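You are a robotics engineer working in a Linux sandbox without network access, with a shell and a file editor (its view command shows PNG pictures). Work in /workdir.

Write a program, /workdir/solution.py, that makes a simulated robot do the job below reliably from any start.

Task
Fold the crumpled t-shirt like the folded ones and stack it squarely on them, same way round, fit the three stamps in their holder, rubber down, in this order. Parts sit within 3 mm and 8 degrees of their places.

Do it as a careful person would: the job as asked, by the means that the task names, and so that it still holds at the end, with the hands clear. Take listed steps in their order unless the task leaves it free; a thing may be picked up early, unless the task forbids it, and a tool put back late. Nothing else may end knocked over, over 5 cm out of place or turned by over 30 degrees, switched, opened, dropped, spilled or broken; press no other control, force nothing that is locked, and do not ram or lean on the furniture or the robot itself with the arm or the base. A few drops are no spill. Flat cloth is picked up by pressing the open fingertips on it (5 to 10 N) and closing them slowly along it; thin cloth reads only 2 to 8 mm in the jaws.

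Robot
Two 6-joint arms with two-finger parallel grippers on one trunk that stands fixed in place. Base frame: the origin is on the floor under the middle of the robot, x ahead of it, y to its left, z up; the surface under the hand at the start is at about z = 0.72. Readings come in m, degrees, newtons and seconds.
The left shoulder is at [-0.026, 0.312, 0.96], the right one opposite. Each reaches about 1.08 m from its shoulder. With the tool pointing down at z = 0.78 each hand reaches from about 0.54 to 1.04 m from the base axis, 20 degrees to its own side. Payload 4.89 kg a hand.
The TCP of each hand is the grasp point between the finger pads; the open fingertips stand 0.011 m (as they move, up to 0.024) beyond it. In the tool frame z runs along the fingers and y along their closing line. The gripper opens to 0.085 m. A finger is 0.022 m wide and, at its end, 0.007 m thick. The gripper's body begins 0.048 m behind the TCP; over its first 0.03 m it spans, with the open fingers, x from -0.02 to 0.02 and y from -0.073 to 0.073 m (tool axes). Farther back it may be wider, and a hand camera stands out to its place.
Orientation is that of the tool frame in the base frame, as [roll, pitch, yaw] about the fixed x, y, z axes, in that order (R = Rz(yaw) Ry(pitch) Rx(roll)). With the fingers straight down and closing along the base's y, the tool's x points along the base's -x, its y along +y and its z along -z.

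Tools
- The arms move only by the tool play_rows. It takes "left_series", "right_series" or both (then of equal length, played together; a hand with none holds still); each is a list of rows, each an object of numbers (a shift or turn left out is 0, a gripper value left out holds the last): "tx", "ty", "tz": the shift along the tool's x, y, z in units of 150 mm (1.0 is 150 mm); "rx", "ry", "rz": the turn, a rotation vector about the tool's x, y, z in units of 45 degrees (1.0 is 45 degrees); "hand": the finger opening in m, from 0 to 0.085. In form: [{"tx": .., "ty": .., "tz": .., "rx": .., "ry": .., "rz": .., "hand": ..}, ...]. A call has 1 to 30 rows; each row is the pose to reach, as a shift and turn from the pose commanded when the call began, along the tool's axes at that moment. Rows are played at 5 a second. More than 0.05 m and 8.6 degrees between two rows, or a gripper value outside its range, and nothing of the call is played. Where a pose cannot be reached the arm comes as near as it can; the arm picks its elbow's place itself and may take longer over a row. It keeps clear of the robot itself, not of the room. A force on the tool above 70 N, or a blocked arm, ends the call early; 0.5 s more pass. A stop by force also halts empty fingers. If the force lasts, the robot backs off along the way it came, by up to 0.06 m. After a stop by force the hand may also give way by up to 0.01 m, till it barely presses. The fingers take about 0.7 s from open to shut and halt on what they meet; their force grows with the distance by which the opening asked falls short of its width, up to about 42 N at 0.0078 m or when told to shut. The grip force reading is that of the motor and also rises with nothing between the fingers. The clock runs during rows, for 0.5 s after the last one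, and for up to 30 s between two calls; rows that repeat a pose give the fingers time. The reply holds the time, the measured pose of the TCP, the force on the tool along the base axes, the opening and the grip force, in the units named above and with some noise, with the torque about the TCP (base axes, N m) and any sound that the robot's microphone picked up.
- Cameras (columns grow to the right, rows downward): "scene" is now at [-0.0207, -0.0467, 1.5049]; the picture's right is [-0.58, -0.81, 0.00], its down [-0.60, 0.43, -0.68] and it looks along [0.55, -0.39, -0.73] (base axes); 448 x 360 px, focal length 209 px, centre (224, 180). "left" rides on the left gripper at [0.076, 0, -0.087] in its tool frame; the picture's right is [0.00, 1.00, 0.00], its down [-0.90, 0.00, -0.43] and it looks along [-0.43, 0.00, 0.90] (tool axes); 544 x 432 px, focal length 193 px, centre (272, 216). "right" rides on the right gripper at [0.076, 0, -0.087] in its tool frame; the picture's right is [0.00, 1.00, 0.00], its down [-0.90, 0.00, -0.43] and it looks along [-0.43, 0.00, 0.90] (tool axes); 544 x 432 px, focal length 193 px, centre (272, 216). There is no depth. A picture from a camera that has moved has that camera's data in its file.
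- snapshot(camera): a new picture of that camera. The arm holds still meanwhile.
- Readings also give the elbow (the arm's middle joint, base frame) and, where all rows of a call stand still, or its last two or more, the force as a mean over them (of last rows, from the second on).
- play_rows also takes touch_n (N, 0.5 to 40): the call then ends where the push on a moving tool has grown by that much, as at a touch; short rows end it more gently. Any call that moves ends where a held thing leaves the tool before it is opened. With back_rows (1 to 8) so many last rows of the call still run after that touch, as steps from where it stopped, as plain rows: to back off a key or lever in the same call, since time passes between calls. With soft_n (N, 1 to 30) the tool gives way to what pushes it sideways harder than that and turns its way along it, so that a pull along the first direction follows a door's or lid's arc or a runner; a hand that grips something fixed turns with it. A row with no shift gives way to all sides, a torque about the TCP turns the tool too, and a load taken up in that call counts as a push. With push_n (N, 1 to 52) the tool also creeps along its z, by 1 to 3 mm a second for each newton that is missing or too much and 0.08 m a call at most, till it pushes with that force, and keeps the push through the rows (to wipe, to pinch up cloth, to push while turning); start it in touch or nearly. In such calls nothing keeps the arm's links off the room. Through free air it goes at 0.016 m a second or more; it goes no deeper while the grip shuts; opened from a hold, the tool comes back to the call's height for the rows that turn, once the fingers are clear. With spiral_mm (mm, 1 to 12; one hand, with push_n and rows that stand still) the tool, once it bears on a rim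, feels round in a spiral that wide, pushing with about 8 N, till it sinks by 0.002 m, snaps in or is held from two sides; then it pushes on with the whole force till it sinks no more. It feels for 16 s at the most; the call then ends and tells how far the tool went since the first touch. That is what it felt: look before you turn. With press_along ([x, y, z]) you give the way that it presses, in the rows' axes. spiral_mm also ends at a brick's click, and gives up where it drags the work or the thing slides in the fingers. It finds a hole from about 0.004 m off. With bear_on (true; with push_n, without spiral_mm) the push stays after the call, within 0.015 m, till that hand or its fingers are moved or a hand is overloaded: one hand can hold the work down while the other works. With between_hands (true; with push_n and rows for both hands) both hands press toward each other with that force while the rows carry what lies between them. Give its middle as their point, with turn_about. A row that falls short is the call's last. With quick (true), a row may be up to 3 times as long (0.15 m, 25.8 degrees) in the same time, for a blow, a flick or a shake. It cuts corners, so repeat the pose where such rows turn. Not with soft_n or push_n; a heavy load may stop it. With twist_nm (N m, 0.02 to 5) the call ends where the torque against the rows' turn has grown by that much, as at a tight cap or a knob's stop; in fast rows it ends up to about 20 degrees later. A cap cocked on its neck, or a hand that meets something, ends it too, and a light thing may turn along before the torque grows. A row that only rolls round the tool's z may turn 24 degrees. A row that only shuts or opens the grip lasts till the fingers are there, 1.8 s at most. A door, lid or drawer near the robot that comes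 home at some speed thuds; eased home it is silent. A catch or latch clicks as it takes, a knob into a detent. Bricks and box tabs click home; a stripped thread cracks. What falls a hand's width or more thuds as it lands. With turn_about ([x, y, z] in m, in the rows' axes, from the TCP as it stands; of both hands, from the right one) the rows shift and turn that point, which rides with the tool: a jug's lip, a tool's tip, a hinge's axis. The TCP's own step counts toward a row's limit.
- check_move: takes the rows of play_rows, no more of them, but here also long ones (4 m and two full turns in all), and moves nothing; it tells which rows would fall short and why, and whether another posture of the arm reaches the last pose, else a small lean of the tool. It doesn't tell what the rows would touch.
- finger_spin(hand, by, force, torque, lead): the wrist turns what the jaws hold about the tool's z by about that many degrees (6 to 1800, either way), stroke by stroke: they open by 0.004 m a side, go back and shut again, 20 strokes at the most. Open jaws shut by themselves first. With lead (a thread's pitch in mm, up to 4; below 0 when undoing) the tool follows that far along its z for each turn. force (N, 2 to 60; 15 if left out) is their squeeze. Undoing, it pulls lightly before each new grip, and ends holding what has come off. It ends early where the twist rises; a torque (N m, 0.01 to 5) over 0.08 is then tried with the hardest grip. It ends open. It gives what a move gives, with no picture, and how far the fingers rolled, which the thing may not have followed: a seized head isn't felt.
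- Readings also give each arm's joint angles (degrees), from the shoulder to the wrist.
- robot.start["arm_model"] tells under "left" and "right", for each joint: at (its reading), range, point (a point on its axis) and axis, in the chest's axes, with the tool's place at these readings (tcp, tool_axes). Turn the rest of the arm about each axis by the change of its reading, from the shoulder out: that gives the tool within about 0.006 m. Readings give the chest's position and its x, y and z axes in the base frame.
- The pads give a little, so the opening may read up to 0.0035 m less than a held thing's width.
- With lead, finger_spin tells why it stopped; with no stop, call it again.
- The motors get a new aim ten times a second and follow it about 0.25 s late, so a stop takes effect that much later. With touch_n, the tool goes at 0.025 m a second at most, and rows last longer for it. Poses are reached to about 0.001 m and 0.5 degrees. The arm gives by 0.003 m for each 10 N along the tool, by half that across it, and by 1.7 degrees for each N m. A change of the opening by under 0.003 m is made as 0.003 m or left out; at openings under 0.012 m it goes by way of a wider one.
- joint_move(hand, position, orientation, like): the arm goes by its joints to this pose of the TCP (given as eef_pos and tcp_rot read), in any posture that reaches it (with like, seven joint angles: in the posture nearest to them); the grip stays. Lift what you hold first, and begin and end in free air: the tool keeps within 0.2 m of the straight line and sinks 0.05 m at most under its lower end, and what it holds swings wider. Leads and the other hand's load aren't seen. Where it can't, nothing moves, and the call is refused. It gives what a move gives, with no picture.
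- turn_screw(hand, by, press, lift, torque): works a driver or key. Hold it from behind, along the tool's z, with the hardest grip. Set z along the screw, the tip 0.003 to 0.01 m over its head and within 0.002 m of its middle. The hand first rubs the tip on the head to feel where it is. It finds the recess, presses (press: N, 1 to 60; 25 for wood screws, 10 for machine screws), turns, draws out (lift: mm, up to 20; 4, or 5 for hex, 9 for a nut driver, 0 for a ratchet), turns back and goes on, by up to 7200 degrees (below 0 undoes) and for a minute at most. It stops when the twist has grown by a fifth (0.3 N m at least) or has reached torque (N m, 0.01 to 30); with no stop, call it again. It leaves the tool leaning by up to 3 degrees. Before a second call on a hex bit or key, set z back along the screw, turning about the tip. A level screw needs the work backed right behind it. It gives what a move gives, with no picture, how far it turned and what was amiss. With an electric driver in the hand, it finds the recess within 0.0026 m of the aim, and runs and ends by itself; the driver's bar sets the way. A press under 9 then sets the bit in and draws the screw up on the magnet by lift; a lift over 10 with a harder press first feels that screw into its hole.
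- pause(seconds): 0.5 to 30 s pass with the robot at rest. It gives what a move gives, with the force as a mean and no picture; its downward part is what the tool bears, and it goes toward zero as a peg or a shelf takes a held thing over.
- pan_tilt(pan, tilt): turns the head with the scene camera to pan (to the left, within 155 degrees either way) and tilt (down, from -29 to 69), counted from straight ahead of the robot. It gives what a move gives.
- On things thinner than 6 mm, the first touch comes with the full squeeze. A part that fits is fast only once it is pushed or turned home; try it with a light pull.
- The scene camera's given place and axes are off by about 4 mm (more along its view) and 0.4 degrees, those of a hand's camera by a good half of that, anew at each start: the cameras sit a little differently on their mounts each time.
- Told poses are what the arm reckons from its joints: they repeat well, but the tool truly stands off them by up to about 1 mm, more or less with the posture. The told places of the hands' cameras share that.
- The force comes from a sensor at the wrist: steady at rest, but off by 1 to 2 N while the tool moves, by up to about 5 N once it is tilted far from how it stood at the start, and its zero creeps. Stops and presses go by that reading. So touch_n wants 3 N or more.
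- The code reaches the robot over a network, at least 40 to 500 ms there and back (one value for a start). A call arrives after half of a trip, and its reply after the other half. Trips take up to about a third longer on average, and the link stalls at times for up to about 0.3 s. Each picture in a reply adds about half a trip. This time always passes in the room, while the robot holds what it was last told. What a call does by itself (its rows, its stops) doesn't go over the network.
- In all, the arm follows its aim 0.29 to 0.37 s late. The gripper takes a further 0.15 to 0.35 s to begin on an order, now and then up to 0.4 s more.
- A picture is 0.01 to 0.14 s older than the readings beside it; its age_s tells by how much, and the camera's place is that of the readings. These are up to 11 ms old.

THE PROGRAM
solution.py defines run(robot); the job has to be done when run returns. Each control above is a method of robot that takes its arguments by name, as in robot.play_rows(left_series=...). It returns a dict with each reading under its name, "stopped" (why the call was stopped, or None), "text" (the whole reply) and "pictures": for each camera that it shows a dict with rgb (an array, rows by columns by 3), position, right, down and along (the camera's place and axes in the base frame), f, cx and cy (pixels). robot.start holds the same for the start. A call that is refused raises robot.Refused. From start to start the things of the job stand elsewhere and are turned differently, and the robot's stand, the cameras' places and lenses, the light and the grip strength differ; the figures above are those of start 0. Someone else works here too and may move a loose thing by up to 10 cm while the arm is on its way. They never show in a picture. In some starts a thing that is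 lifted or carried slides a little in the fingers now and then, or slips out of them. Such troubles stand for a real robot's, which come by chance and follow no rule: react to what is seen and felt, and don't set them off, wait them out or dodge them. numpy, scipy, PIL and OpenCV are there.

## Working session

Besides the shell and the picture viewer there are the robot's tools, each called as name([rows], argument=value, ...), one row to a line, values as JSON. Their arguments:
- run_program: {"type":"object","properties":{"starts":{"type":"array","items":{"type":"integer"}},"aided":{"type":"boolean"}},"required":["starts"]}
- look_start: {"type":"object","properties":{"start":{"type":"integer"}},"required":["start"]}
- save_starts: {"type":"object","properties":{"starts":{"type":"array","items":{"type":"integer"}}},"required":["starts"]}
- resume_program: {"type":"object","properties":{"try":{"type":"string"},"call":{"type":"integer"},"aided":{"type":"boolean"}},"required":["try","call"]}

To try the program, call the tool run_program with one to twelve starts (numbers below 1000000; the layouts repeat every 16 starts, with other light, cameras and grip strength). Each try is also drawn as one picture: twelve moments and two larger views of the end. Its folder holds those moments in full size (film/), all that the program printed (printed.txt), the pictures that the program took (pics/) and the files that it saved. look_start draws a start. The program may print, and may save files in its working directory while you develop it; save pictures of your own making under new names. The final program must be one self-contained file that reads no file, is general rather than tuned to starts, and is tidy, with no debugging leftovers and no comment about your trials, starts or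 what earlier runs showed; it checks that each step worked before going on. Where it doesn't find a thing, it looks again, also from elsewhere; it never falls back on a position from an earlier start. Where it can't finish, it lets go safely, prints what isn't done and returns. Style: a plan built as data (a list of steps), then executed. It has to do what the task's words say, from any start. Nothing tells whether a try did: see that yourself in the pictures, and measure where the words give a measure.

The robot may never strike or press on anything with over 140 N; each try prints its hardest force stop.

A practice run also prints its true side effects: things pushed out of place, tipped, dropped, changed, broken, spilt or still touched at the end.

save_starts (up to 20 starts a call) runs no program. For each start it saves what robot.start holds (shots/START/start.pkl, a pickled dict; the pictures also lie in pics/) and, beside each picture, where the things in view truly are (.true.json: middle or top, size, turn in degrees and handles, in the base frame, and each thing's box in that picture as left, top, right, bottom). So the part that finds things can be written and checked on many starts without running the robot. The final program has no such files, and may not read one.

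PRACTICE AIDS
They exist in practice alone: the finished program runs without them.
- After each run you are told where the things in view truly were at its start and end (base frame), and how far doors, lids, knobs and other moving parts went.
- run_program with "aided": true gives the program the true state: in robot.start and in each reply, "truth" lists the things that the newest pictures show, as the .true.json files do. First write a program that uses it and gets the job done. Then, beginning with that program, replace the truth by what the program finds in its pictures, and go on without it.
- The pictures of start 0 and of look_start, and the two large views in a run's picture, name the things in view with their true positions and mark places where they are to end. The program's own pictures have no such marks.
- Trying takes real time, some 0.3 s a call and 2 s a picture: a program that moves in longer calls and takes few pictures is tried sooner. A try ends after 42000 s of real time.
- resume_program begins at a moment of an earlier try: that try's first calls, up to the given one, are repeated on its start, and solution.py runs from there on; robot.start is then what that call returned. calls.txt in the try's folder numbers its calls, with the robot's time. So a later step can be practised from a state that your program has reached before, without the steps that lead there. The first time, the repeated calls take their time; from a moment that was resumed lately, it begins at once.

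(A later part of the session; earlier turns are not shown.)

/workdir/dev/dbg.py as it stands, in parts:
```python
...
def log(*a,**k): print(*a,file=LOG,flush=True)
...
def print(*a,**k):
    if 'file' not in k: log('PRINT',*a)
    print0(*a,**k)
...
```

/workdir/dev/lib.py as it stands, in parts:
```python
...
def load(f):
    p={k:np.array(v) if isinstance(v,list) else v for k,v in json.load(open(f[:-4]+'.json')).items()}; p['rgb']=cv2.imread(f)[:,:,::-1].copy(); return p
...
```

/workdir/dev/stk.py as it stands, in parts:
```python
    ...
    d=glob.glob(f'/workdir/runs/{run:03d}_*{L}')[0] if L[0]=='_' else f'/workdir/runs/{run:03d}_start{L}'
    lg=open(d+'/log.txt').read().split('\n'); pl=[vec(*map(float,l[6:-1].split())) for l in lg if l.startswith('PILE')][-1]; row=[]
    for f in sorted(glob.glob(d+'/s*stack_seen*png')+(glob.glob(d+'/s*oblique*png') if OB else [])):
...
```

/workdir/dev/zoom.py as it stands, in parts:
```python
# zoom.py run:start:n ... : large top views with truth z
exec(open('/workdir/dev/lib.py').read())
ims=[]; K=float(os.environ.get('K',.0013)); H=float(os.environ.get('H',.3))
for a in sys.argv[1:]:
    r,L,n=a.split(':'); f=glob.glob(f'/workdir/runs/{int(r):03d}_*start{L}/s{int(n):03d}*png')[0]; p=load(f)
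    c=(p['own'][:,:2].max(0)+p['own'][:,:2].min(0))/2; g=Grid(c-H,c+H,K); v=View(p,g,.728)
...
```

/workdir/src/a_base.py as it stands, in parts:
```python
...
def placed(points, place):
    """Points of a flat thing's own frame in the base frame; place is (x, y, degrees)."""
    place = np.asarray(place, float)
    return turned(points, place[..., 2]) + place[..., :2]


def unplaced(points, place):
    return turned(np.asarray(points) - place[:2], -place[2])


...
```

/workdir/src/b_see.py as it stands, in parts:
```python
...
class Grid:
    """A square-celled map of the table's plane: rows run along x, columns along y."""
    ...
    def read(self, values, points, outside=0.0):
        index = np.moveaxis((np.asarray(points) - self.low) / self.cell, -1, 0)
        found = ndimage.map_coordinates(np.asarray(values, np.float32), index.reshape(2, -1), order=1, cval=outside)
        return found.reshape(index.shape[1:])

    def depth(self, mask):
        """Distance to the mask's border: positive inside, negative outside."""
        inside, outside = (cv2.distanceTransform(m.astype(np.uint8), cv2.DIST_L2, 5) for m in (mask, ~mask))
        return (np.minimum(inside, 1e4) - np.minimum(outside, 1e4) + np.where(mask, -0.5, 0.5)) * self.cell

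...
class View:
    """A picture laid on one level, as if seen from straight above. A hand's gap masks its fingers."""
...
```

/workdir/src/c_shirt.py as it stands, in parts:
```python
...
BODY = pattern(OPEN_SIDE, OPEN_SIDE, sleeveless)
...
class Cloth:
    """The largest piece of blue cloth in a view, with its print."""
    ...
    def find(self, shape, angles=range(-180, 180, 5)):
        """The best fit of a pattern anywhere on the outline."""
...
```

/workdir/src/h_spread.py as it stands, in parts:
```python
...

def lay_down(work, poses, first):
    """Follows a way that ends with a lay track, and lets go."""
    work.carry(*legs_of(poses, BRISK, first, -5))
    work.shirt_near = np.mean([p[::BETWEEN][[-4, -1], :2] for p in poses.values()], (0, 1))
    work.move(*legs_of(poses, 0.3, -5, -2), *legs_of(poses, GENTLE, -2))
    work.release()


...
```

View /workdir/tmp/a.png

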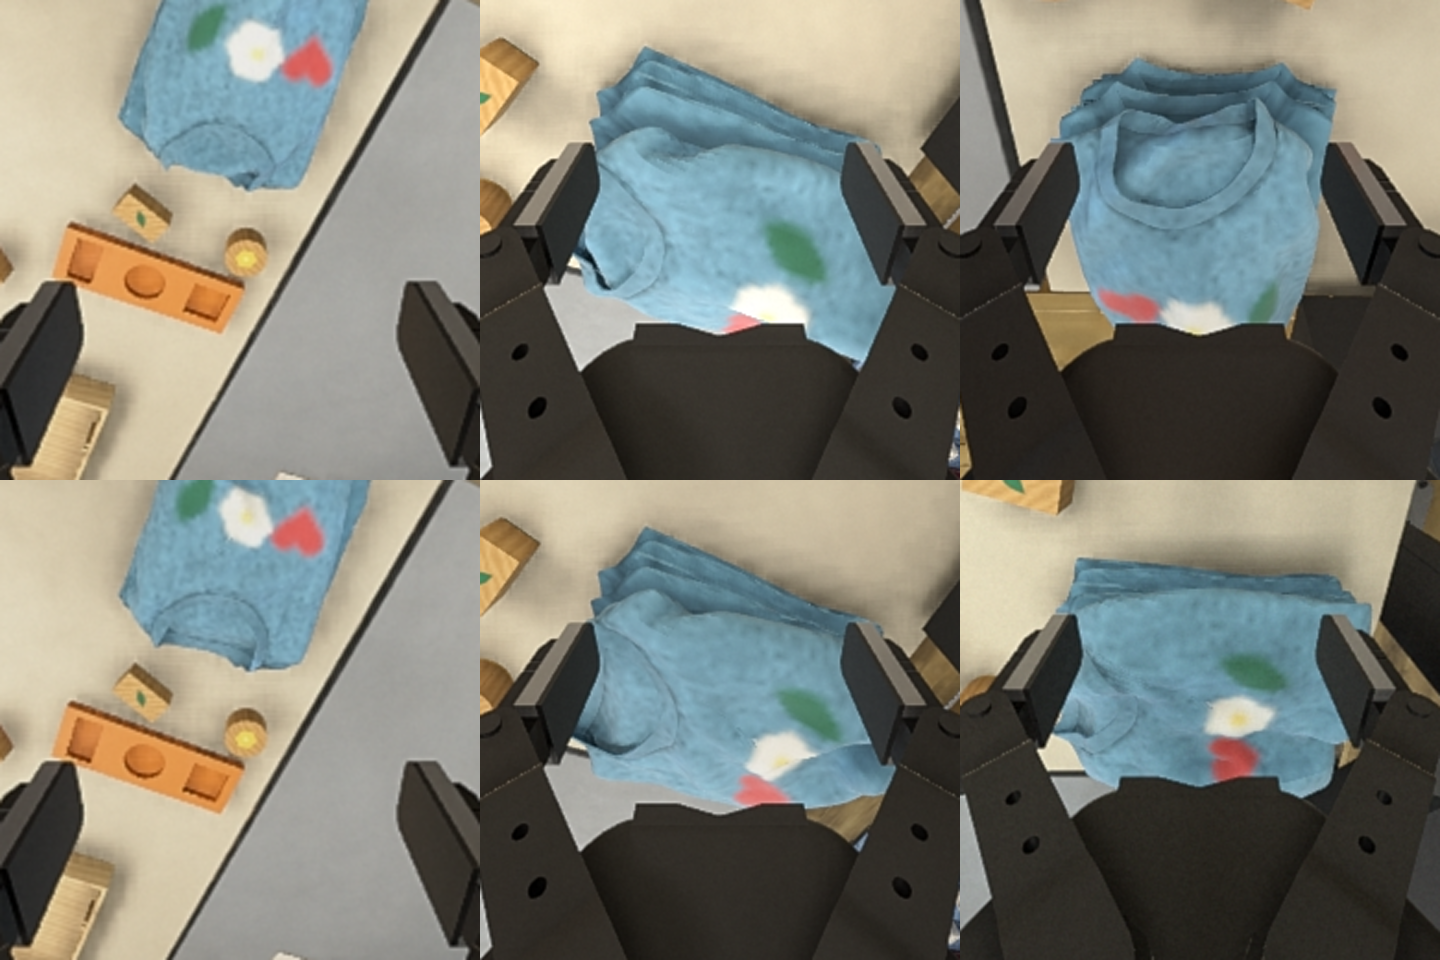

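```bash
cd /workdir && cat > tmp/t.py <<'E'
exec(open('/workdir/dev/lib.py').read())
for a in '14:0:47 14:1:47 14:13:47 14:10:47 14:6:47 14:6:56 14:6:85 12:1:47 12:6:47 12:10:47'.split():
    r,L,n=a.split(':'); d=f'/workdir/runs/{int(r):03d}_start{L}'; f=glob.glob(d+f'/s{int(n):03d}*png')[0]; p=load(f)
    c=(p['own'][:,:2].max(0)+p['own'][:,:2].min(0))/2; g=Grid(c-.36,c+.36,.002); cl=Cloth(View(p,g,.728,.085)); fit=cl.find(BODY); o=unplaced(cl.outline,fit.place)
    lg=open(d+'/log.txt').read().split('\n'); i=next(k for k,l in enumerate(lg) if l.startswith(n+' snap')); l=[x for x in lg[:i] if 'lay_down' in x][-1]
    import re; H=np.array([eval(x) for x in re.findall(r' [lr] (\[[^\]]*\])',l)])
    dep=g.depth(cl.mask); s=''
    for side in (1,-1):
        z=o[(o[:,0]>-.25)]; k=(side*z[:,1]).argmax()
        s+=' | tip %s sh %s'%((z[k]*(1000,1000*side)).round(),(1000*g.read(dep,placed(np.array([(-.046,.133),(-.058,.155),(-.07,.175)])*(1,side),fit.place))).round())
    print(a,'%.2f'%fit.share,'hands',(1000*unplaced(H[:,:2],fit.place)).round().tolist(),'hem %.0f'%(1000*np.median(o[(o[:,0]<-.35)&(abs(o[:,1])<.1),0])),s)
E
python tmp/t.py; grep -h 'pull_taut' runs/014_start{1,6,10,13,0}/log.txt | cut -c1-40,60-200 | head -8; grep -h -B1 'pull_taut' runs/014_start{1,10,13}/log.txt | grep carry | cut -c30-200
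```

```text
14:0:47 0.98 hands [[-414.0, -129.0], [-377.0, 126.0]] hem -435  | tip [-154.  174.] sh [-23. -42. -52.] | tip [-99. 231.] sh [12. 15. 17.]
14:1:47 1.00 hands [[-415.0, -135.0], [-394.0, 116.0]] hem -418  | tip [-115.  238.] sh [-13. -12. -11.] | tip [-80. 188.] sh [-6. -2. -1.]
14:13:47 0.99 hands [[-411.0, -137.0], [-401.0, 116.0]] hem -431  | tip [-97. 235.] sh [2. 3. 5.] | tip [-109.  174.] sh [-11. -25. -25.]
14:10:47 1.00 hands [[-383.0, -136.0], [-399.0, 113.0]] hem -434  | tip [-120.  234.] sh [ 1. -1. -3.] | tip [-89. 223.] sh [11. 11. 11.]
14:6:47 0.99 hands [[-373.0, -113.0], [-422.0, 121.0]] hem -414  | tip [-106.  236.] sh [-5. -1.  1.] | tip [-86. 187.] sh [-5. -4. -4.]
14:6:56 1.00 hands [[-39.0, -114.0], [-37.0, 106.0]] hem -425  | tip [-112.  175.] sh [ 5.  3. -3.] | tip [-118.  225.] sh [2. 4. 2.]
14:6:85 0.98 hands [[-35.0, -109.0], [-49.0, 110.0]] hem -425  | tip [-177.  174.] sh [ -4.  -2. -13.] | tip [-115.  216.] sh [10.  8.  4.]
12:1:47 1.00 hands [[-395.0, -126.0], [-395.0, 123.0]] hem -430  | tip [-106.  233.] sh [-0. -1. -1.] | tip [-73. 185.] sh [ 6.  9. 10.]
12:6:47 1.00 hands [[-380.0, -112.0], [-416.0, 126.0]] hem -430  | tip [-97. 227.] sh [ 1.  1. -1.] | tip [-115.  236.] sh [3. 5. 6.]
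12:10:47 0.99 hands [[-407.0, -122.0], [-388.0, 127.0]] hem -428  | tip [-86. 228.] sh [5. 4. 6.] | tip [-91. 184.] sh [ -6. -10.  -7.]
33 pull_taut left=11 right=11 touch=3 re (right hand): touch l [0.4052, 0.1828, 1.132] F[0.8, -2.4, -0.3] g0.0031/31.1 r [0.4486, -0.2549, 1.1302] F[0.1, 2.0, -1.2] g0.0025/30.9
33 pull_taut left=11 right=11 touch=3 re (right hand): touch l [0.6544, 0.1046, 1.1333] F[1.7, -1.1, -1.0] g0.0032/32.6 r [0.9294, -0.2557, 1.1307] F[-1.4, 1.9, -0.2] g0.0027/32.7
71 pull_taut left=11 right=11 touch=3 re7 (right hand): touch l [0.637, 0.1921, 1.1325] F[0.9, -1.4, -0.6] g0.0035/32.9 r [0.8565, -0.2281, 1.1284] F[-1.1, 2.4, 0.0] g0.0025/33.1
33 pull_taut left=11 right=11 touch=3 re (right hand): touch l [0.4303, 0.4358, 1.1334] F[0.3, -2.2, -0.7] g0.0036/23.8 r [0.3595, -0.006, 1.1303] F[0.0, 1.6, 0.9] g0.0031/23.3
33 pull_taut left=11 right=11 touch=3 re (left hand): touch l [0.4157, 0.2536, 1.1335] F[-0.6, -2.8, -0.6] g0.0032/20.8 r [0.4503, -0.2257, 1.1328] F[-1.3, 3.2, -0.9] g0.0035/21.2
33 pull_taut left=11 right=11 touch=3 re (left hand): touch l [0.4937, 0.5499, 1.1334] F[0.5, -2.6, 0.4] g0.0023/41.4 r [0.5267, 0.0864, 1.1342] F[-0.9, 2.5, -0.3] g0.0026/41.8
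127 pull_taut left=11 right=11 touch=3 r 9 (left hand): touch l [0.5997, 0.688, 1.1326] F[-0.9, -2.0, -0.3] g0.0036/41.4 r [0.3977, 0.186, 1.1286] F[-0.5, 3.3, 1.0] g0.0023/41.7
138 pull_taut left=11 right=11 touch=3 rP 8 (left hand): touch l [0.5906, 0.6783, 1.1321] F[-0.4, -1.2, -0.3] g0.004/41.8 r [0.4033, 0.1923, 1.1288] F[-0.3, 3.0, 0.9] g0.0023/41.7
66 t 78.7  l [0.4103, 0.1343, 1.1322] F[0.5, 0.1, -0.1] g0.0031/30.8 r [0.4435, -0.2065, 1.1298] F[0.0, -0.2, -1.2] g0.0025/31.0
62 t 77.8  l [0.4237, 0.3974, 1.1328] F[0.5, -0.6, -0.9] g0.0036/24.0 r [0.3655, 0.0317, 1.1301] F[-0.4, 0.1, 0.9] g0.0029/24.2
55 t 79.9  l [0.419, 0.2048, 1.1333] F[-0.7, -0.3, -0.8] g0.0032/20.6 r [0.4463, -0.1774, 1.1325] F[-0.8, 1.3, -1.2] g0.0035/20.9
```

```bash
cd /workdir && wc -l src/* dev/* && cat src/a_base.py src/b_see.py
```

```text
   305 src/a_base.py
   126 src/b_see.py
    95 src/c_parts.py
   166 src/c_shirt.py
    86 src/d_room.py
   169 src/e_ways.py
   122 src/f_worker.py
    92 src/g_find.py
   191 src/h_spread.py
   166 src/i_fold.py
    82 src/j_stamps.py
    40 src/k_plan.py
     2 dev/build.sh
    19 dev/caps.py
    74 dev/dbg.py
    18 dev/e1.py
     9 dev/e2.py
    40 dev/e3.py
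    28 dev/e4.py
   163 dev/e5.py
    18 dev/e6.py
     3 dev/e7.py
    37 dev/e8.py
    37 dev/e9.py
    22 dev/lib.py
    76 dev/lib0.py
    66 dev/mock.py
     2 dev/mockall.sh
    14 dev/mont.py
    13 dev/rooms.py
    21 dev/seq.py
    21 dev/stack.py
    19 dev/stk.py
    20 dev/vw.py
    10 dev/zoom.py
  2372 total
import contextlib
import itertools
from collections import Counter, namedtuple

import cv2
import numpy as np
from scipy import ndimage
from scipy.spatial import cKDTree
from scipy.spatial.transform import Rotation

HANDS = ("left", "right")
TABLE_Z = 0.72
OPEN = 0.085


class Setback(Exception):
    """An action did not work out; the scene has to be looked at anew."""


class Spoilt(Setback):
    """What earlier steps had achieved is lost."""


# ---------------------------------------------------------------- geometry

def vec(*numbers):
    return np.array(numbers, float)


def norm(v):
    return np.linalg.norm(v, axis=-1)


def unit(v):
    v = np.asarray(v, float)
    return v / np.maximum(norm(v), 1e-9)[..., None]


def dot(a, b):
    return np.einsum("...i,...i", a, b)[..., None]


def heading(degrees):
    angle = np.radians(degrees)
    return np.stack([np.cos(angle), np.sin(angle)], -1)


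def level(degrees):
    return np.concatenate([heading(degrees), np.zeros(np.shape(degrees) + (1,))], -1)


def bearing(v):
    v = np.asarray(v)
    return np.degrees(np.arctan2(v[..., 1], v[..., 0]))


def wrap(degrees, period=360.0):
    return (degrees + period / 2) % period - period / 2


def turned(points, degrees):
    points = np.asarray(points, float)
    c, s = np.cos(np.radians(degrees)), np.sin(np.radians(degrees))
    x, y = points[..., 0], points[..., 1]
    return np.stack([c * x - s * y, s * x + c * y], -1)


def placed(points, place):
    """Points of a flat thing's own frame in the base frame; place is (x, y, degrees)."""
    place = np.asarray(place, float)
    return turned(points, place[..., 2]) + place[..., :2]


def unplaced(points, place):
    return turned(np.asarray(points) - place[:2], -place[2])


def other(hand):
    return HANDS[hand == "left"]


# ---------------------------------------------------------------- the arms' build
# A pose is (x, y, z, yaw, lean x, lean y). At yaw 0 the fingers close along the base's y;
# the lean, in degrees, is the way in which they point off the vertical.

SIDE = {"left": 1.0, "right": -1.0}
ARM_FOOT = {hand: vec(0.06, 0.42 * SIDE[hand]) for hand in HANDS}
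SHOULDER_Z, UPPER_ARM, FOREARM = 0.96, 0.425, 0.392
WRIST_ASIDE, WRIST_AHEAD, TOOL_LENGTH = 0.134, 0.1, 0.242
STRETCH_LIMIT = 0.80
STRETCH_LEAST = 0.165
ROLL_LIMIT = 163.0
LINK_RADII = vec(0.02, 0.02, 0.037, 0.041, 0.045, 0.045, 0.09, 0.05, 0.097)
TRUNK = np.array([[(0.14, -0.55, 0.785), (0.14, 0.55, 0.785)], [(-0.086, 0, 0.8), (-0.086, 0, 1.5)]])
TRUNK_RADII = vec(0.035, 0.07)


def pose(xy, z, yaw=0.0, lean=(0.0, 0.0)):
    xy, lean = np.asarray(xy, float), np.asarray(lean, float)
    return np.stack(np.broadcast_arrays(xy[..., 0], xy[..., 1], z, yaw, lean[..., 0], lean[..., 1]), -1)


def raised(p, by):
    return p + vec(0, 0, by, 0, 0, 0)


def tool_axes(p):
    tilt = Rotation.from_rotvec([p[5], -p[4], 0], degrees=True)
    return (tilt * Rotation.from_euler("z", p[3], degrees=True)).as_matrix() @ np.diag([-1.0, 1.0, -1.0])


def pointing(p):
    tilt = np.radians(norm(p[..., 4:]))[..., None]
    return np.concatenate([unit(p[..., 4:]) * np.sin(tilt), -np.cos(tilt)], -1)


def fingertip(gap):
    """How far the fingertips stand beyond the TCP at this opening."""
    return 0.011 + 0.94 * (np.sqrt(0.05715 ** 2 - (gap / 2 - 0.005) ** 2) - 0.0431)


Posture = namedtuple("Posture", "stretch swing joints")


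def posture(hand, p):
    """How far the arm is stretched and swung at poses p, and its joints from the TCP to the elbow."""
    along = pointing(p)
    wrist = p[..., :3] - TOOL_LENGTH * along
    out = wrist[..., :2] - ARM_FOOT[hand]
    swing = bearing(out) + SIDE[hand] * np.degrees(np.arcsin(WRIST_ASIDE / np.maximum(norm(out), WRIST_ASIDE)))
    aside = level(swing - 90 * SIDE[hand])
    knuckle = wrist - WRIST_AHEAD * SIDE[hand] * unit(np.cross(aside, along))
    forearm_end = knuckle - WRIST_ASIDE * aside
    shoulder = np.append(ARM_FOOT[hand], SHOULDER_Z)
    stretch = norm(forearm_end - shoulder)
    line = unit(forearm_end - shoulder)
    ahead = np.minimum((stretch ** 2 + UPPER_ARM ** 2 - FOREARM ** 2) / (2 * stretch), UPPER_ARM)[..., None]
    elbow = shoulder + ahead * line + np.sqrt(UPPER_ARM ** 2 - ahead ** 2) * SIDE[hand] * np.cross(aside, line)
    return Posture(stretch, swing, np.stack([p[..., :3], wrist, knuckle, forearm_end, elbow], -2))


def within_reach(hand, p):
    """The poses p, leaning outwards as far as it takes to reach them."""
    p = np.array(p, float)
    outwards, most = unit(p[..., :2] - ARM_FOOT[hand]), np.interp(p[..., 2], (0.85, 1.05), (55, 80))
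    for _ in range(24):
        short = (posture(hand, p).stretch > STRETCH_LIMIT - 0.01) & (np.sum(p[..., 4:] * outwards, -1) < most)
        if not np.any(short):
            break
        p[..., 4:] += 5.0 * outwards * short[..., None]
    return p


def roll(hand, p):
    """The last joint's turn from the middle of its range."""
    return p[..., 3] - posture(hand, p).swing


def arm_links(hand, p):
    """The ends of capsules that cover the arm, from the jaws and the camera to the shoulder."""
    _, swing, joints = posture(hand, p)
    tcp, wrist, knuckle, forearm_end, elbow = np.moveaxis(joints, -2, 0)
    along, aside, back = pointing(p), level(swing - 90 * SIDE[hand]), level(p[..., 3] + 180)
    back = unit(back - along * dot(back, along))
    jaws, lens, across = tcp - 0.03 * along, tcp - 0.1 * along, 0.05 * np.cross(along, back)
    shoulder = np.broadcast_to(np.append(ARM_FOOT[hand], SHOULDER_Z), tcp.shape)
    ends = [(jaws - across, jaws + across), (lens, lens + 0.075 * back), (tcp - 0.09 * along, wrist - 0.04 * along),
            (wrist, knuckle), (knuckle, forearm_end), (forearm_end, elbow), (elbow, elbow + 0.16 * aside),
            (elbow + 0.144 * aside, shoulder + 0.144 * aside), (shoulder + 0.135 * aside, shoulder)]
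    return np.stack([np.stack(pair, -2) for pair in ends], -3)


def capsules_apart(first, first_radii, second, second_radii):
    """The least gap between two sets of capsules."""
    (a, a_end), (b, b_end) = np.moveaxis(first[..., None, :, :], -2, 0), np.moveaxis(second[..., None, :, :, :], -2, 0)
    u, v, w = a_end - a, b_end - b, a - b
    uu, vv, uv, uw, vw = dot(u, u), dot(v, v), dot(u, v), dot(u, w), dot(v, w)
    s = np.clip((uv * vw - vv * uw) / (uu * vv - uv ** 2 + 1e-12), 0, 1)
    t = np.clip((uv * s + vw) / vv, 0, 1)
    s = np.clip((uv * t - uw) / uu, 0, 1)
    return (norm(w + s * u - t * v) - first_radii[:, None] - second_radii).min((-1, -2))


def arms_apart(left, right):
    return capsules_apart(arm_links("left", left), LINK_RADII, arm_links("right", right), LINK_RADII) - 0.01


def clear_of_itself(links):
    """The gap of an arm to the trunk, and of its hand to its own upper arm."""
    trunk = capsules_apart(links[..., :7, :, :], LINK_RADII[:7], TRUNK, TRUNK_RADII)
    own = capsules_apart(links[..., :3, :, :], LINK_RADII[:3], links[..., 7:, :, :], LINK_RADII[7:])
    return np.minimum(trunk, own) - 0.008


# ---------------------------------------------------------------- moving

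ROW_TIME = 0.2
FAST, BRISK, GENTLE = 0.55, 0.35, 0.2

Leg = namedtuple("Leg", "poses speed gaps", defaults=(FAST, {}))


def grip_leg(hands, gap):
    return Leg({}, gaps={hand: gap for hand in hands})


class Arms:
    """Plays legs of motion, given as poses in the base frame, and keeps the newest readings."""

    def __init__(self, robot):
        self.robot = robot
        self.readings = robot.start

    def call(self, control, **arguments):
        try:
            reply = getattr(self.robot, control)(**arguments)
        except self.robot.Refused as refusal:
            raise Setback(f"{control} was refused: {refusal}") from refusal
        if "left_eef_pos" in reply:
            self.readings = reply
        return reply

    def snapshot(self, camera):
        return self.call("snapshot", camera=camera)["pictures"][camera]

    def gap(self, hand):
        return self.readings[hand + "_finger_gap"]

    def force(self, hand):
        return vec(*self.readings[hand + "_contact_force"])

    def pose(self, hand):
        position = self.readings[hand + "_eef_pos"]
        axes = Rotation.from_euler("xyz", self.readings[hand + "_tcp_rot"], degrees=True).as_matrix()
        lean = unit(axes[:2, 2]) * np.degrees(np.arctan2(norm(axes[:2, 2]), -axes[2, 2]))
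        upright = Rotation.from_rotvec([-lean[1], lean[0], 0], degrees=True).as_matrix() @ axes
        p = pose(position[:2], position[2], bearing(-upright[:2, 0]), lean)
        p[3] += wrap(roll(hand, p)) - roll(hand, p)
        return p

    def aim(self, hand):
        """The pose that the hand is told to hold: where it is, plus what the arm gives under a push."""
        push = self.force(hand)[2]
        return raised(self.pose(hand), -0.0003 * push if push > 3 else 0.0)

    def rows(self, legs, quick):
        """The legs as rows for each hand; motion eases in and out wherever the hands rest."""
        hands = [hand for hand in HANDS if any(hand in leg.poses or hand in leg.gaps for leg in legs)]
        first = np.array([self.aim(hand) for hand in hands])
        here, stations = first, []
        for moving, group in itertools.groupby(legs, lambda leg: bool(leg.poses)):
            group = list(group)
            if not moving:
                stations += [(here, leg.gaps) for leg in group]
                continue
            knots, times = [here], [0.0]
            for leg in group:
                here = np.array([leg.poses.get(hand, p) for hand, p in zip(hands, here)])
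                change = here - knots[-1]
                turn = (abs(change[:, 3]) + norm(change[:, 4:])).max() / (110.0 if quick else 40.0)
                times.append(times[-1] + max(norm(change[:, :3]).max() / leg.speed, turn, 1e-3))
                knots.append(here)
            paces = np.ones(int(np.ceil(times[-1] / ROW_TIME + 1.1)))
            paces[0], paces[-1] = 0.55, 0.35
            for time in np.cumsum(paces) / paces.sum() * times[-1]:
                i = min(np.searchsorted(times, time), len(group)) - 1
                share = (time - times[i]) / (times[i + 1] - times[i])
                gaps = {hand: gap for leg in group[:i + 1] for hand, gap in leg.gaps.items()}
                stations.append((knots[i] + share * (knots[i + 1] - knots[i]), gaps))
        series = {}
        for k, hand in enumerate(hands):
            axes = tool_axes(first[k])
            series[hand + "_series"] = []
            for poses, gaps in stations:
                shift = axes.T @ (poses[k, :3] - first[k, :3]) / 0.15
                turn = Rotation.from_matrix(axes.T @ tool_axes(poses[k])).as_rotvec(degrees=True) / 45
                row = dict(zip(("tx", "ty", "tz", "rx", "ry", "rz"), np.round([*shift, *turn], 6).tolist()))
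                if hand in gaps:
                    row["hand"] = float(gaps[hand])
                series[hand + "_series"].append(row)
        return series

    def play(self, *legs, **options):
        """Plays the legs in one call where they fit into one, and returns the last reply."""
        series = self.rows(legs, quick=not options)
        count = len(next(iter(series.values())))
        if count > 30:
            if len(legs) == 1:
                halfway = {hand: (self.pose(hand) + p) / 2 for hand, p in legs[0].poses.items()}
                legs = (legs[0]._replace(poses=halfway), legs[0])
            reply = self.play(*legs[:len(legs) // 2], **options)
            return reply if cut_short(reply) else self.play(*legs[len(legs) // 2:], **options)
        if not options and any(long_rows(rows) for rows in series.values()):
            options = {"quick": True}
        return self.call("play_rows", **series, **options)


def long_rows(rows):
    steps = np.diff([[0.0] * 6] + [list(row.values())[:6] for row in rows], axis=0)
    return norm(steps[:, :3]).max() * 0.15 > 0.049 or norm(steps[:, 3:]).max() * 45 > 8.4


def cut_short(reply):
    return bool(reply["stopped"]) or "out of reach" in reply["text"]


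# ---------------------------------------------------------------- seeing

class Grid:
    """A square-celled map of the table's plane: rows run along x, columns along y."""

    def __init__(self, low, high, cell):
        self.low, self.cell = np.asarray(low, float), cell
        axes = [np.arange(a, b, cell) for a, b in zip(low, high)]
        self.points = np.stack(np.meshgrid(*axes, indexing="ij"), -1)

    def read(self, values, points, outside=0.0):
        index = np.moveaxis((np.asarray(points) - self.low) / self.cell, -1, 0)
        found = ndimage.map_coordinates(np.asarray(values, np.float32), index.reshape(2, -1), order=1, cval=outside)
        return found.reshape(index.shape[1:])

    def depth(self, mask):
        """Distance to the mask's border: positive inside, negative outside."""
        inside, outside = (cv2.distanceTransform(m.astype(np.uint8), cv2.DIST_L2, 5) for m in (mask, ~mask))
        return (np.minimum(inside, 1e4) - np.minimum(outside, 1e4) + np.where(mask, -0.5, 0.5)) * self.cell

    def grown(self, mask, by):
        return self.depth(mask) > -by

    def opened(self, mask, by):
        return mask & self.grown(self.depth(mask) > by, by + self.cell)

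    def closed(self, mask, by):
        return ~self.opened(~mask, by)

    def ring(self, mask, inner, outer):
        return abs(self.depth(mask) + (inner + outer) / 2) < (outer - inner) / 2

    def area(self, mask):
        return mask.sum() * self.cell ** 2

    def outline(self, mask, spacing=0.004):
        contours, _ = cv2.findContours(mask.astype(np.uint8), cv2.RETR_EXTERNAL, cv2.CHAIN_APPROX_NONE)
        ring = max(contours, key=cv2.contourArea)[:, 0, ::-1] * self.cell + self.low
        points, normals = resampled(ndimage.gaussian_filter1d(ring, 1.0, axis=0, mode="wrap"), spacing)
        return points + normals * self.cell / 2, normals


def resampled(ring, spacing):
    """Evenly spaced points round a closed line, anticlockwise, and their outward normals."""
    following = np.roll(ring, -1, axis=0)
    if np.sum(ring[:, 0] * following[:, 1] - ring[:, 1] * following[:, 0]) < 0:
        ring = ring[::-1]
    ring = np.vstack([ring, ring[:1]])
    run = np.append(0, np.cumsum(norm(np.diff(ring, axis=0))))
    at = np.linspace(0, run[-1], max(8, int(run[-1] / spacing)), endpoint=False)
    points = np.stack([np.interp(at, run, ring[:, k]) for k in (0, 1)], -1)
    return points, turned(unit(np.roll(points, -1, axis=0) - np.roll(points, 1, axis=0)), -90)


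def project(picture, xy, z):
    offset = np.concatenate([xy, np.broadcast_to(z, xy.shape[:-1])[..., None]], -1) - picture["position"]
    depth = np.maximum(offset @ picture["along"], 1e-4)
    return (picture["cx"] - 0.5 + picture["f"] * (offset @ picture["right"]) / depth,
            picture["cy"] - 0.5 + picture["f"] * (offset @ picture["down"]) / depth)


class View:
    """A picture laid on one level, as if seen from straight above. A hand's gap masks its fingers."""

    def __init__(self, picture, grid, z, gap=None):
        self.picture, self.grid, self.z = picture, grid, z
        self.u, self.v = u, v = project(picture, grid.points, z)
        rows, columns = picture["rgb"].shape[:2]
        self.seen = (u > 1) & (v > 1) & (u < columns - 2) & (v < rows - 2)
        if gap is not None:
            aside, below = abs(u - picture["cx"]) / picture["f"], (v - picture["cy"]) / picture["f"]
            finger = 4.0 * gap - 0.05
            self.seen &= ~((below > 0.05) & (aside > finger) & (aside < finger + 0.37))
            self.seen &= ~((below > 0.31) & (aside > finger)) & (below < 0.62)
        self.rgb = self.laid(cv2.GaussianBlur(np.asarray(picture["rgb"], np.float32), (0, 0), 0.6))
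        red, green, blue = np.moveaxis(np.log(self.rgb + 4), -1, 0)
        self.light, self.red_blue, self.red_green, self.green_blue = green, red - blue, red - green, green - blue

    def laid(self, image):
        return cv2.remap(image, self.u.astype(np.float32), self.v.astype(np.float32), cv2.INTER_LINEAR)

    def blue(self):
        return self.seen & (self.red_blue < -0.17) & (self.green_blue < 0.07)

    def red(self):
        return self.seen & (self.red_green > 0.45) & (self.green_blue < 0.35)

    def green(self):
        return self.seen & (self.red_green < -0.08) & (self.green_blue > 0.16)

    def yellow(self):
        return self.seen & (self.green_blue - 1.5 * self.red_green > 0.3) & (self.red_green > -0.05)

    def orange(self):
        glaring = (self.rgb[..., 0] > 250) & (self.red_green > 0.25) & (self.red_blue > 0.65)
        return self.seen & (glaring | (self.red_green > 0.3) & (self.green_blue > 0.42) & (self.red_blue > 0.88))

    def wooden(self):
        return self.seen & (self.red_blue > 0.47)

    def plain(self):
        """Wide, even stretches that are neither cloth, nor floor, nor the robot's dark base."""
        shades = cv2.GaussianBlur(np.log(np.asarray(self.picture["rgb"], np.float32) + 10), (0, 0), 1.5)
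        shades = np.dstack([shades[..., 1], 1.5 * (shades[..., 0] - shades[..., 2])])
        slope = np.sqrt(np.sum(np.square(np.gradient(shades, axis=(0, 1))), (0, 3)))
        even = self.seen & (self.laid(slope) < 0.015) & ~self.blue() & ~self.wooden()
        even &= self.light > np.percentile(np.append(self.light[self.seen], 0), 90) - 0.85
        return joined(blobs(self.grid, self.grid.opened(even, 0.012), 0.03), self.grid)


def blobs(grid, mask, least_area=0.0):
    """The mask's connected parts, the largest first."""
    labels, _ = ndimage.label(mask)
    areas = np.bincount(labels.ravel())[1:] * grid.cell ** 2
    return [labels == i + 1 for i in np.argsort(-areas) if areas[i] >= least_area]


def joined(pieces, grid):
    return sum(pieces, np.zeros(grid.points.shape[:2], bool))


def box_round(points):
    """The place of the smallest rectangle round the points, with its x along the short side."""
    middle, size, angle = cv2.minAreaRect(np.float32(points * 1000))
    return vec(*np.divide(middle, 1000), angle + 90 * (size[0] > size[1]))
```

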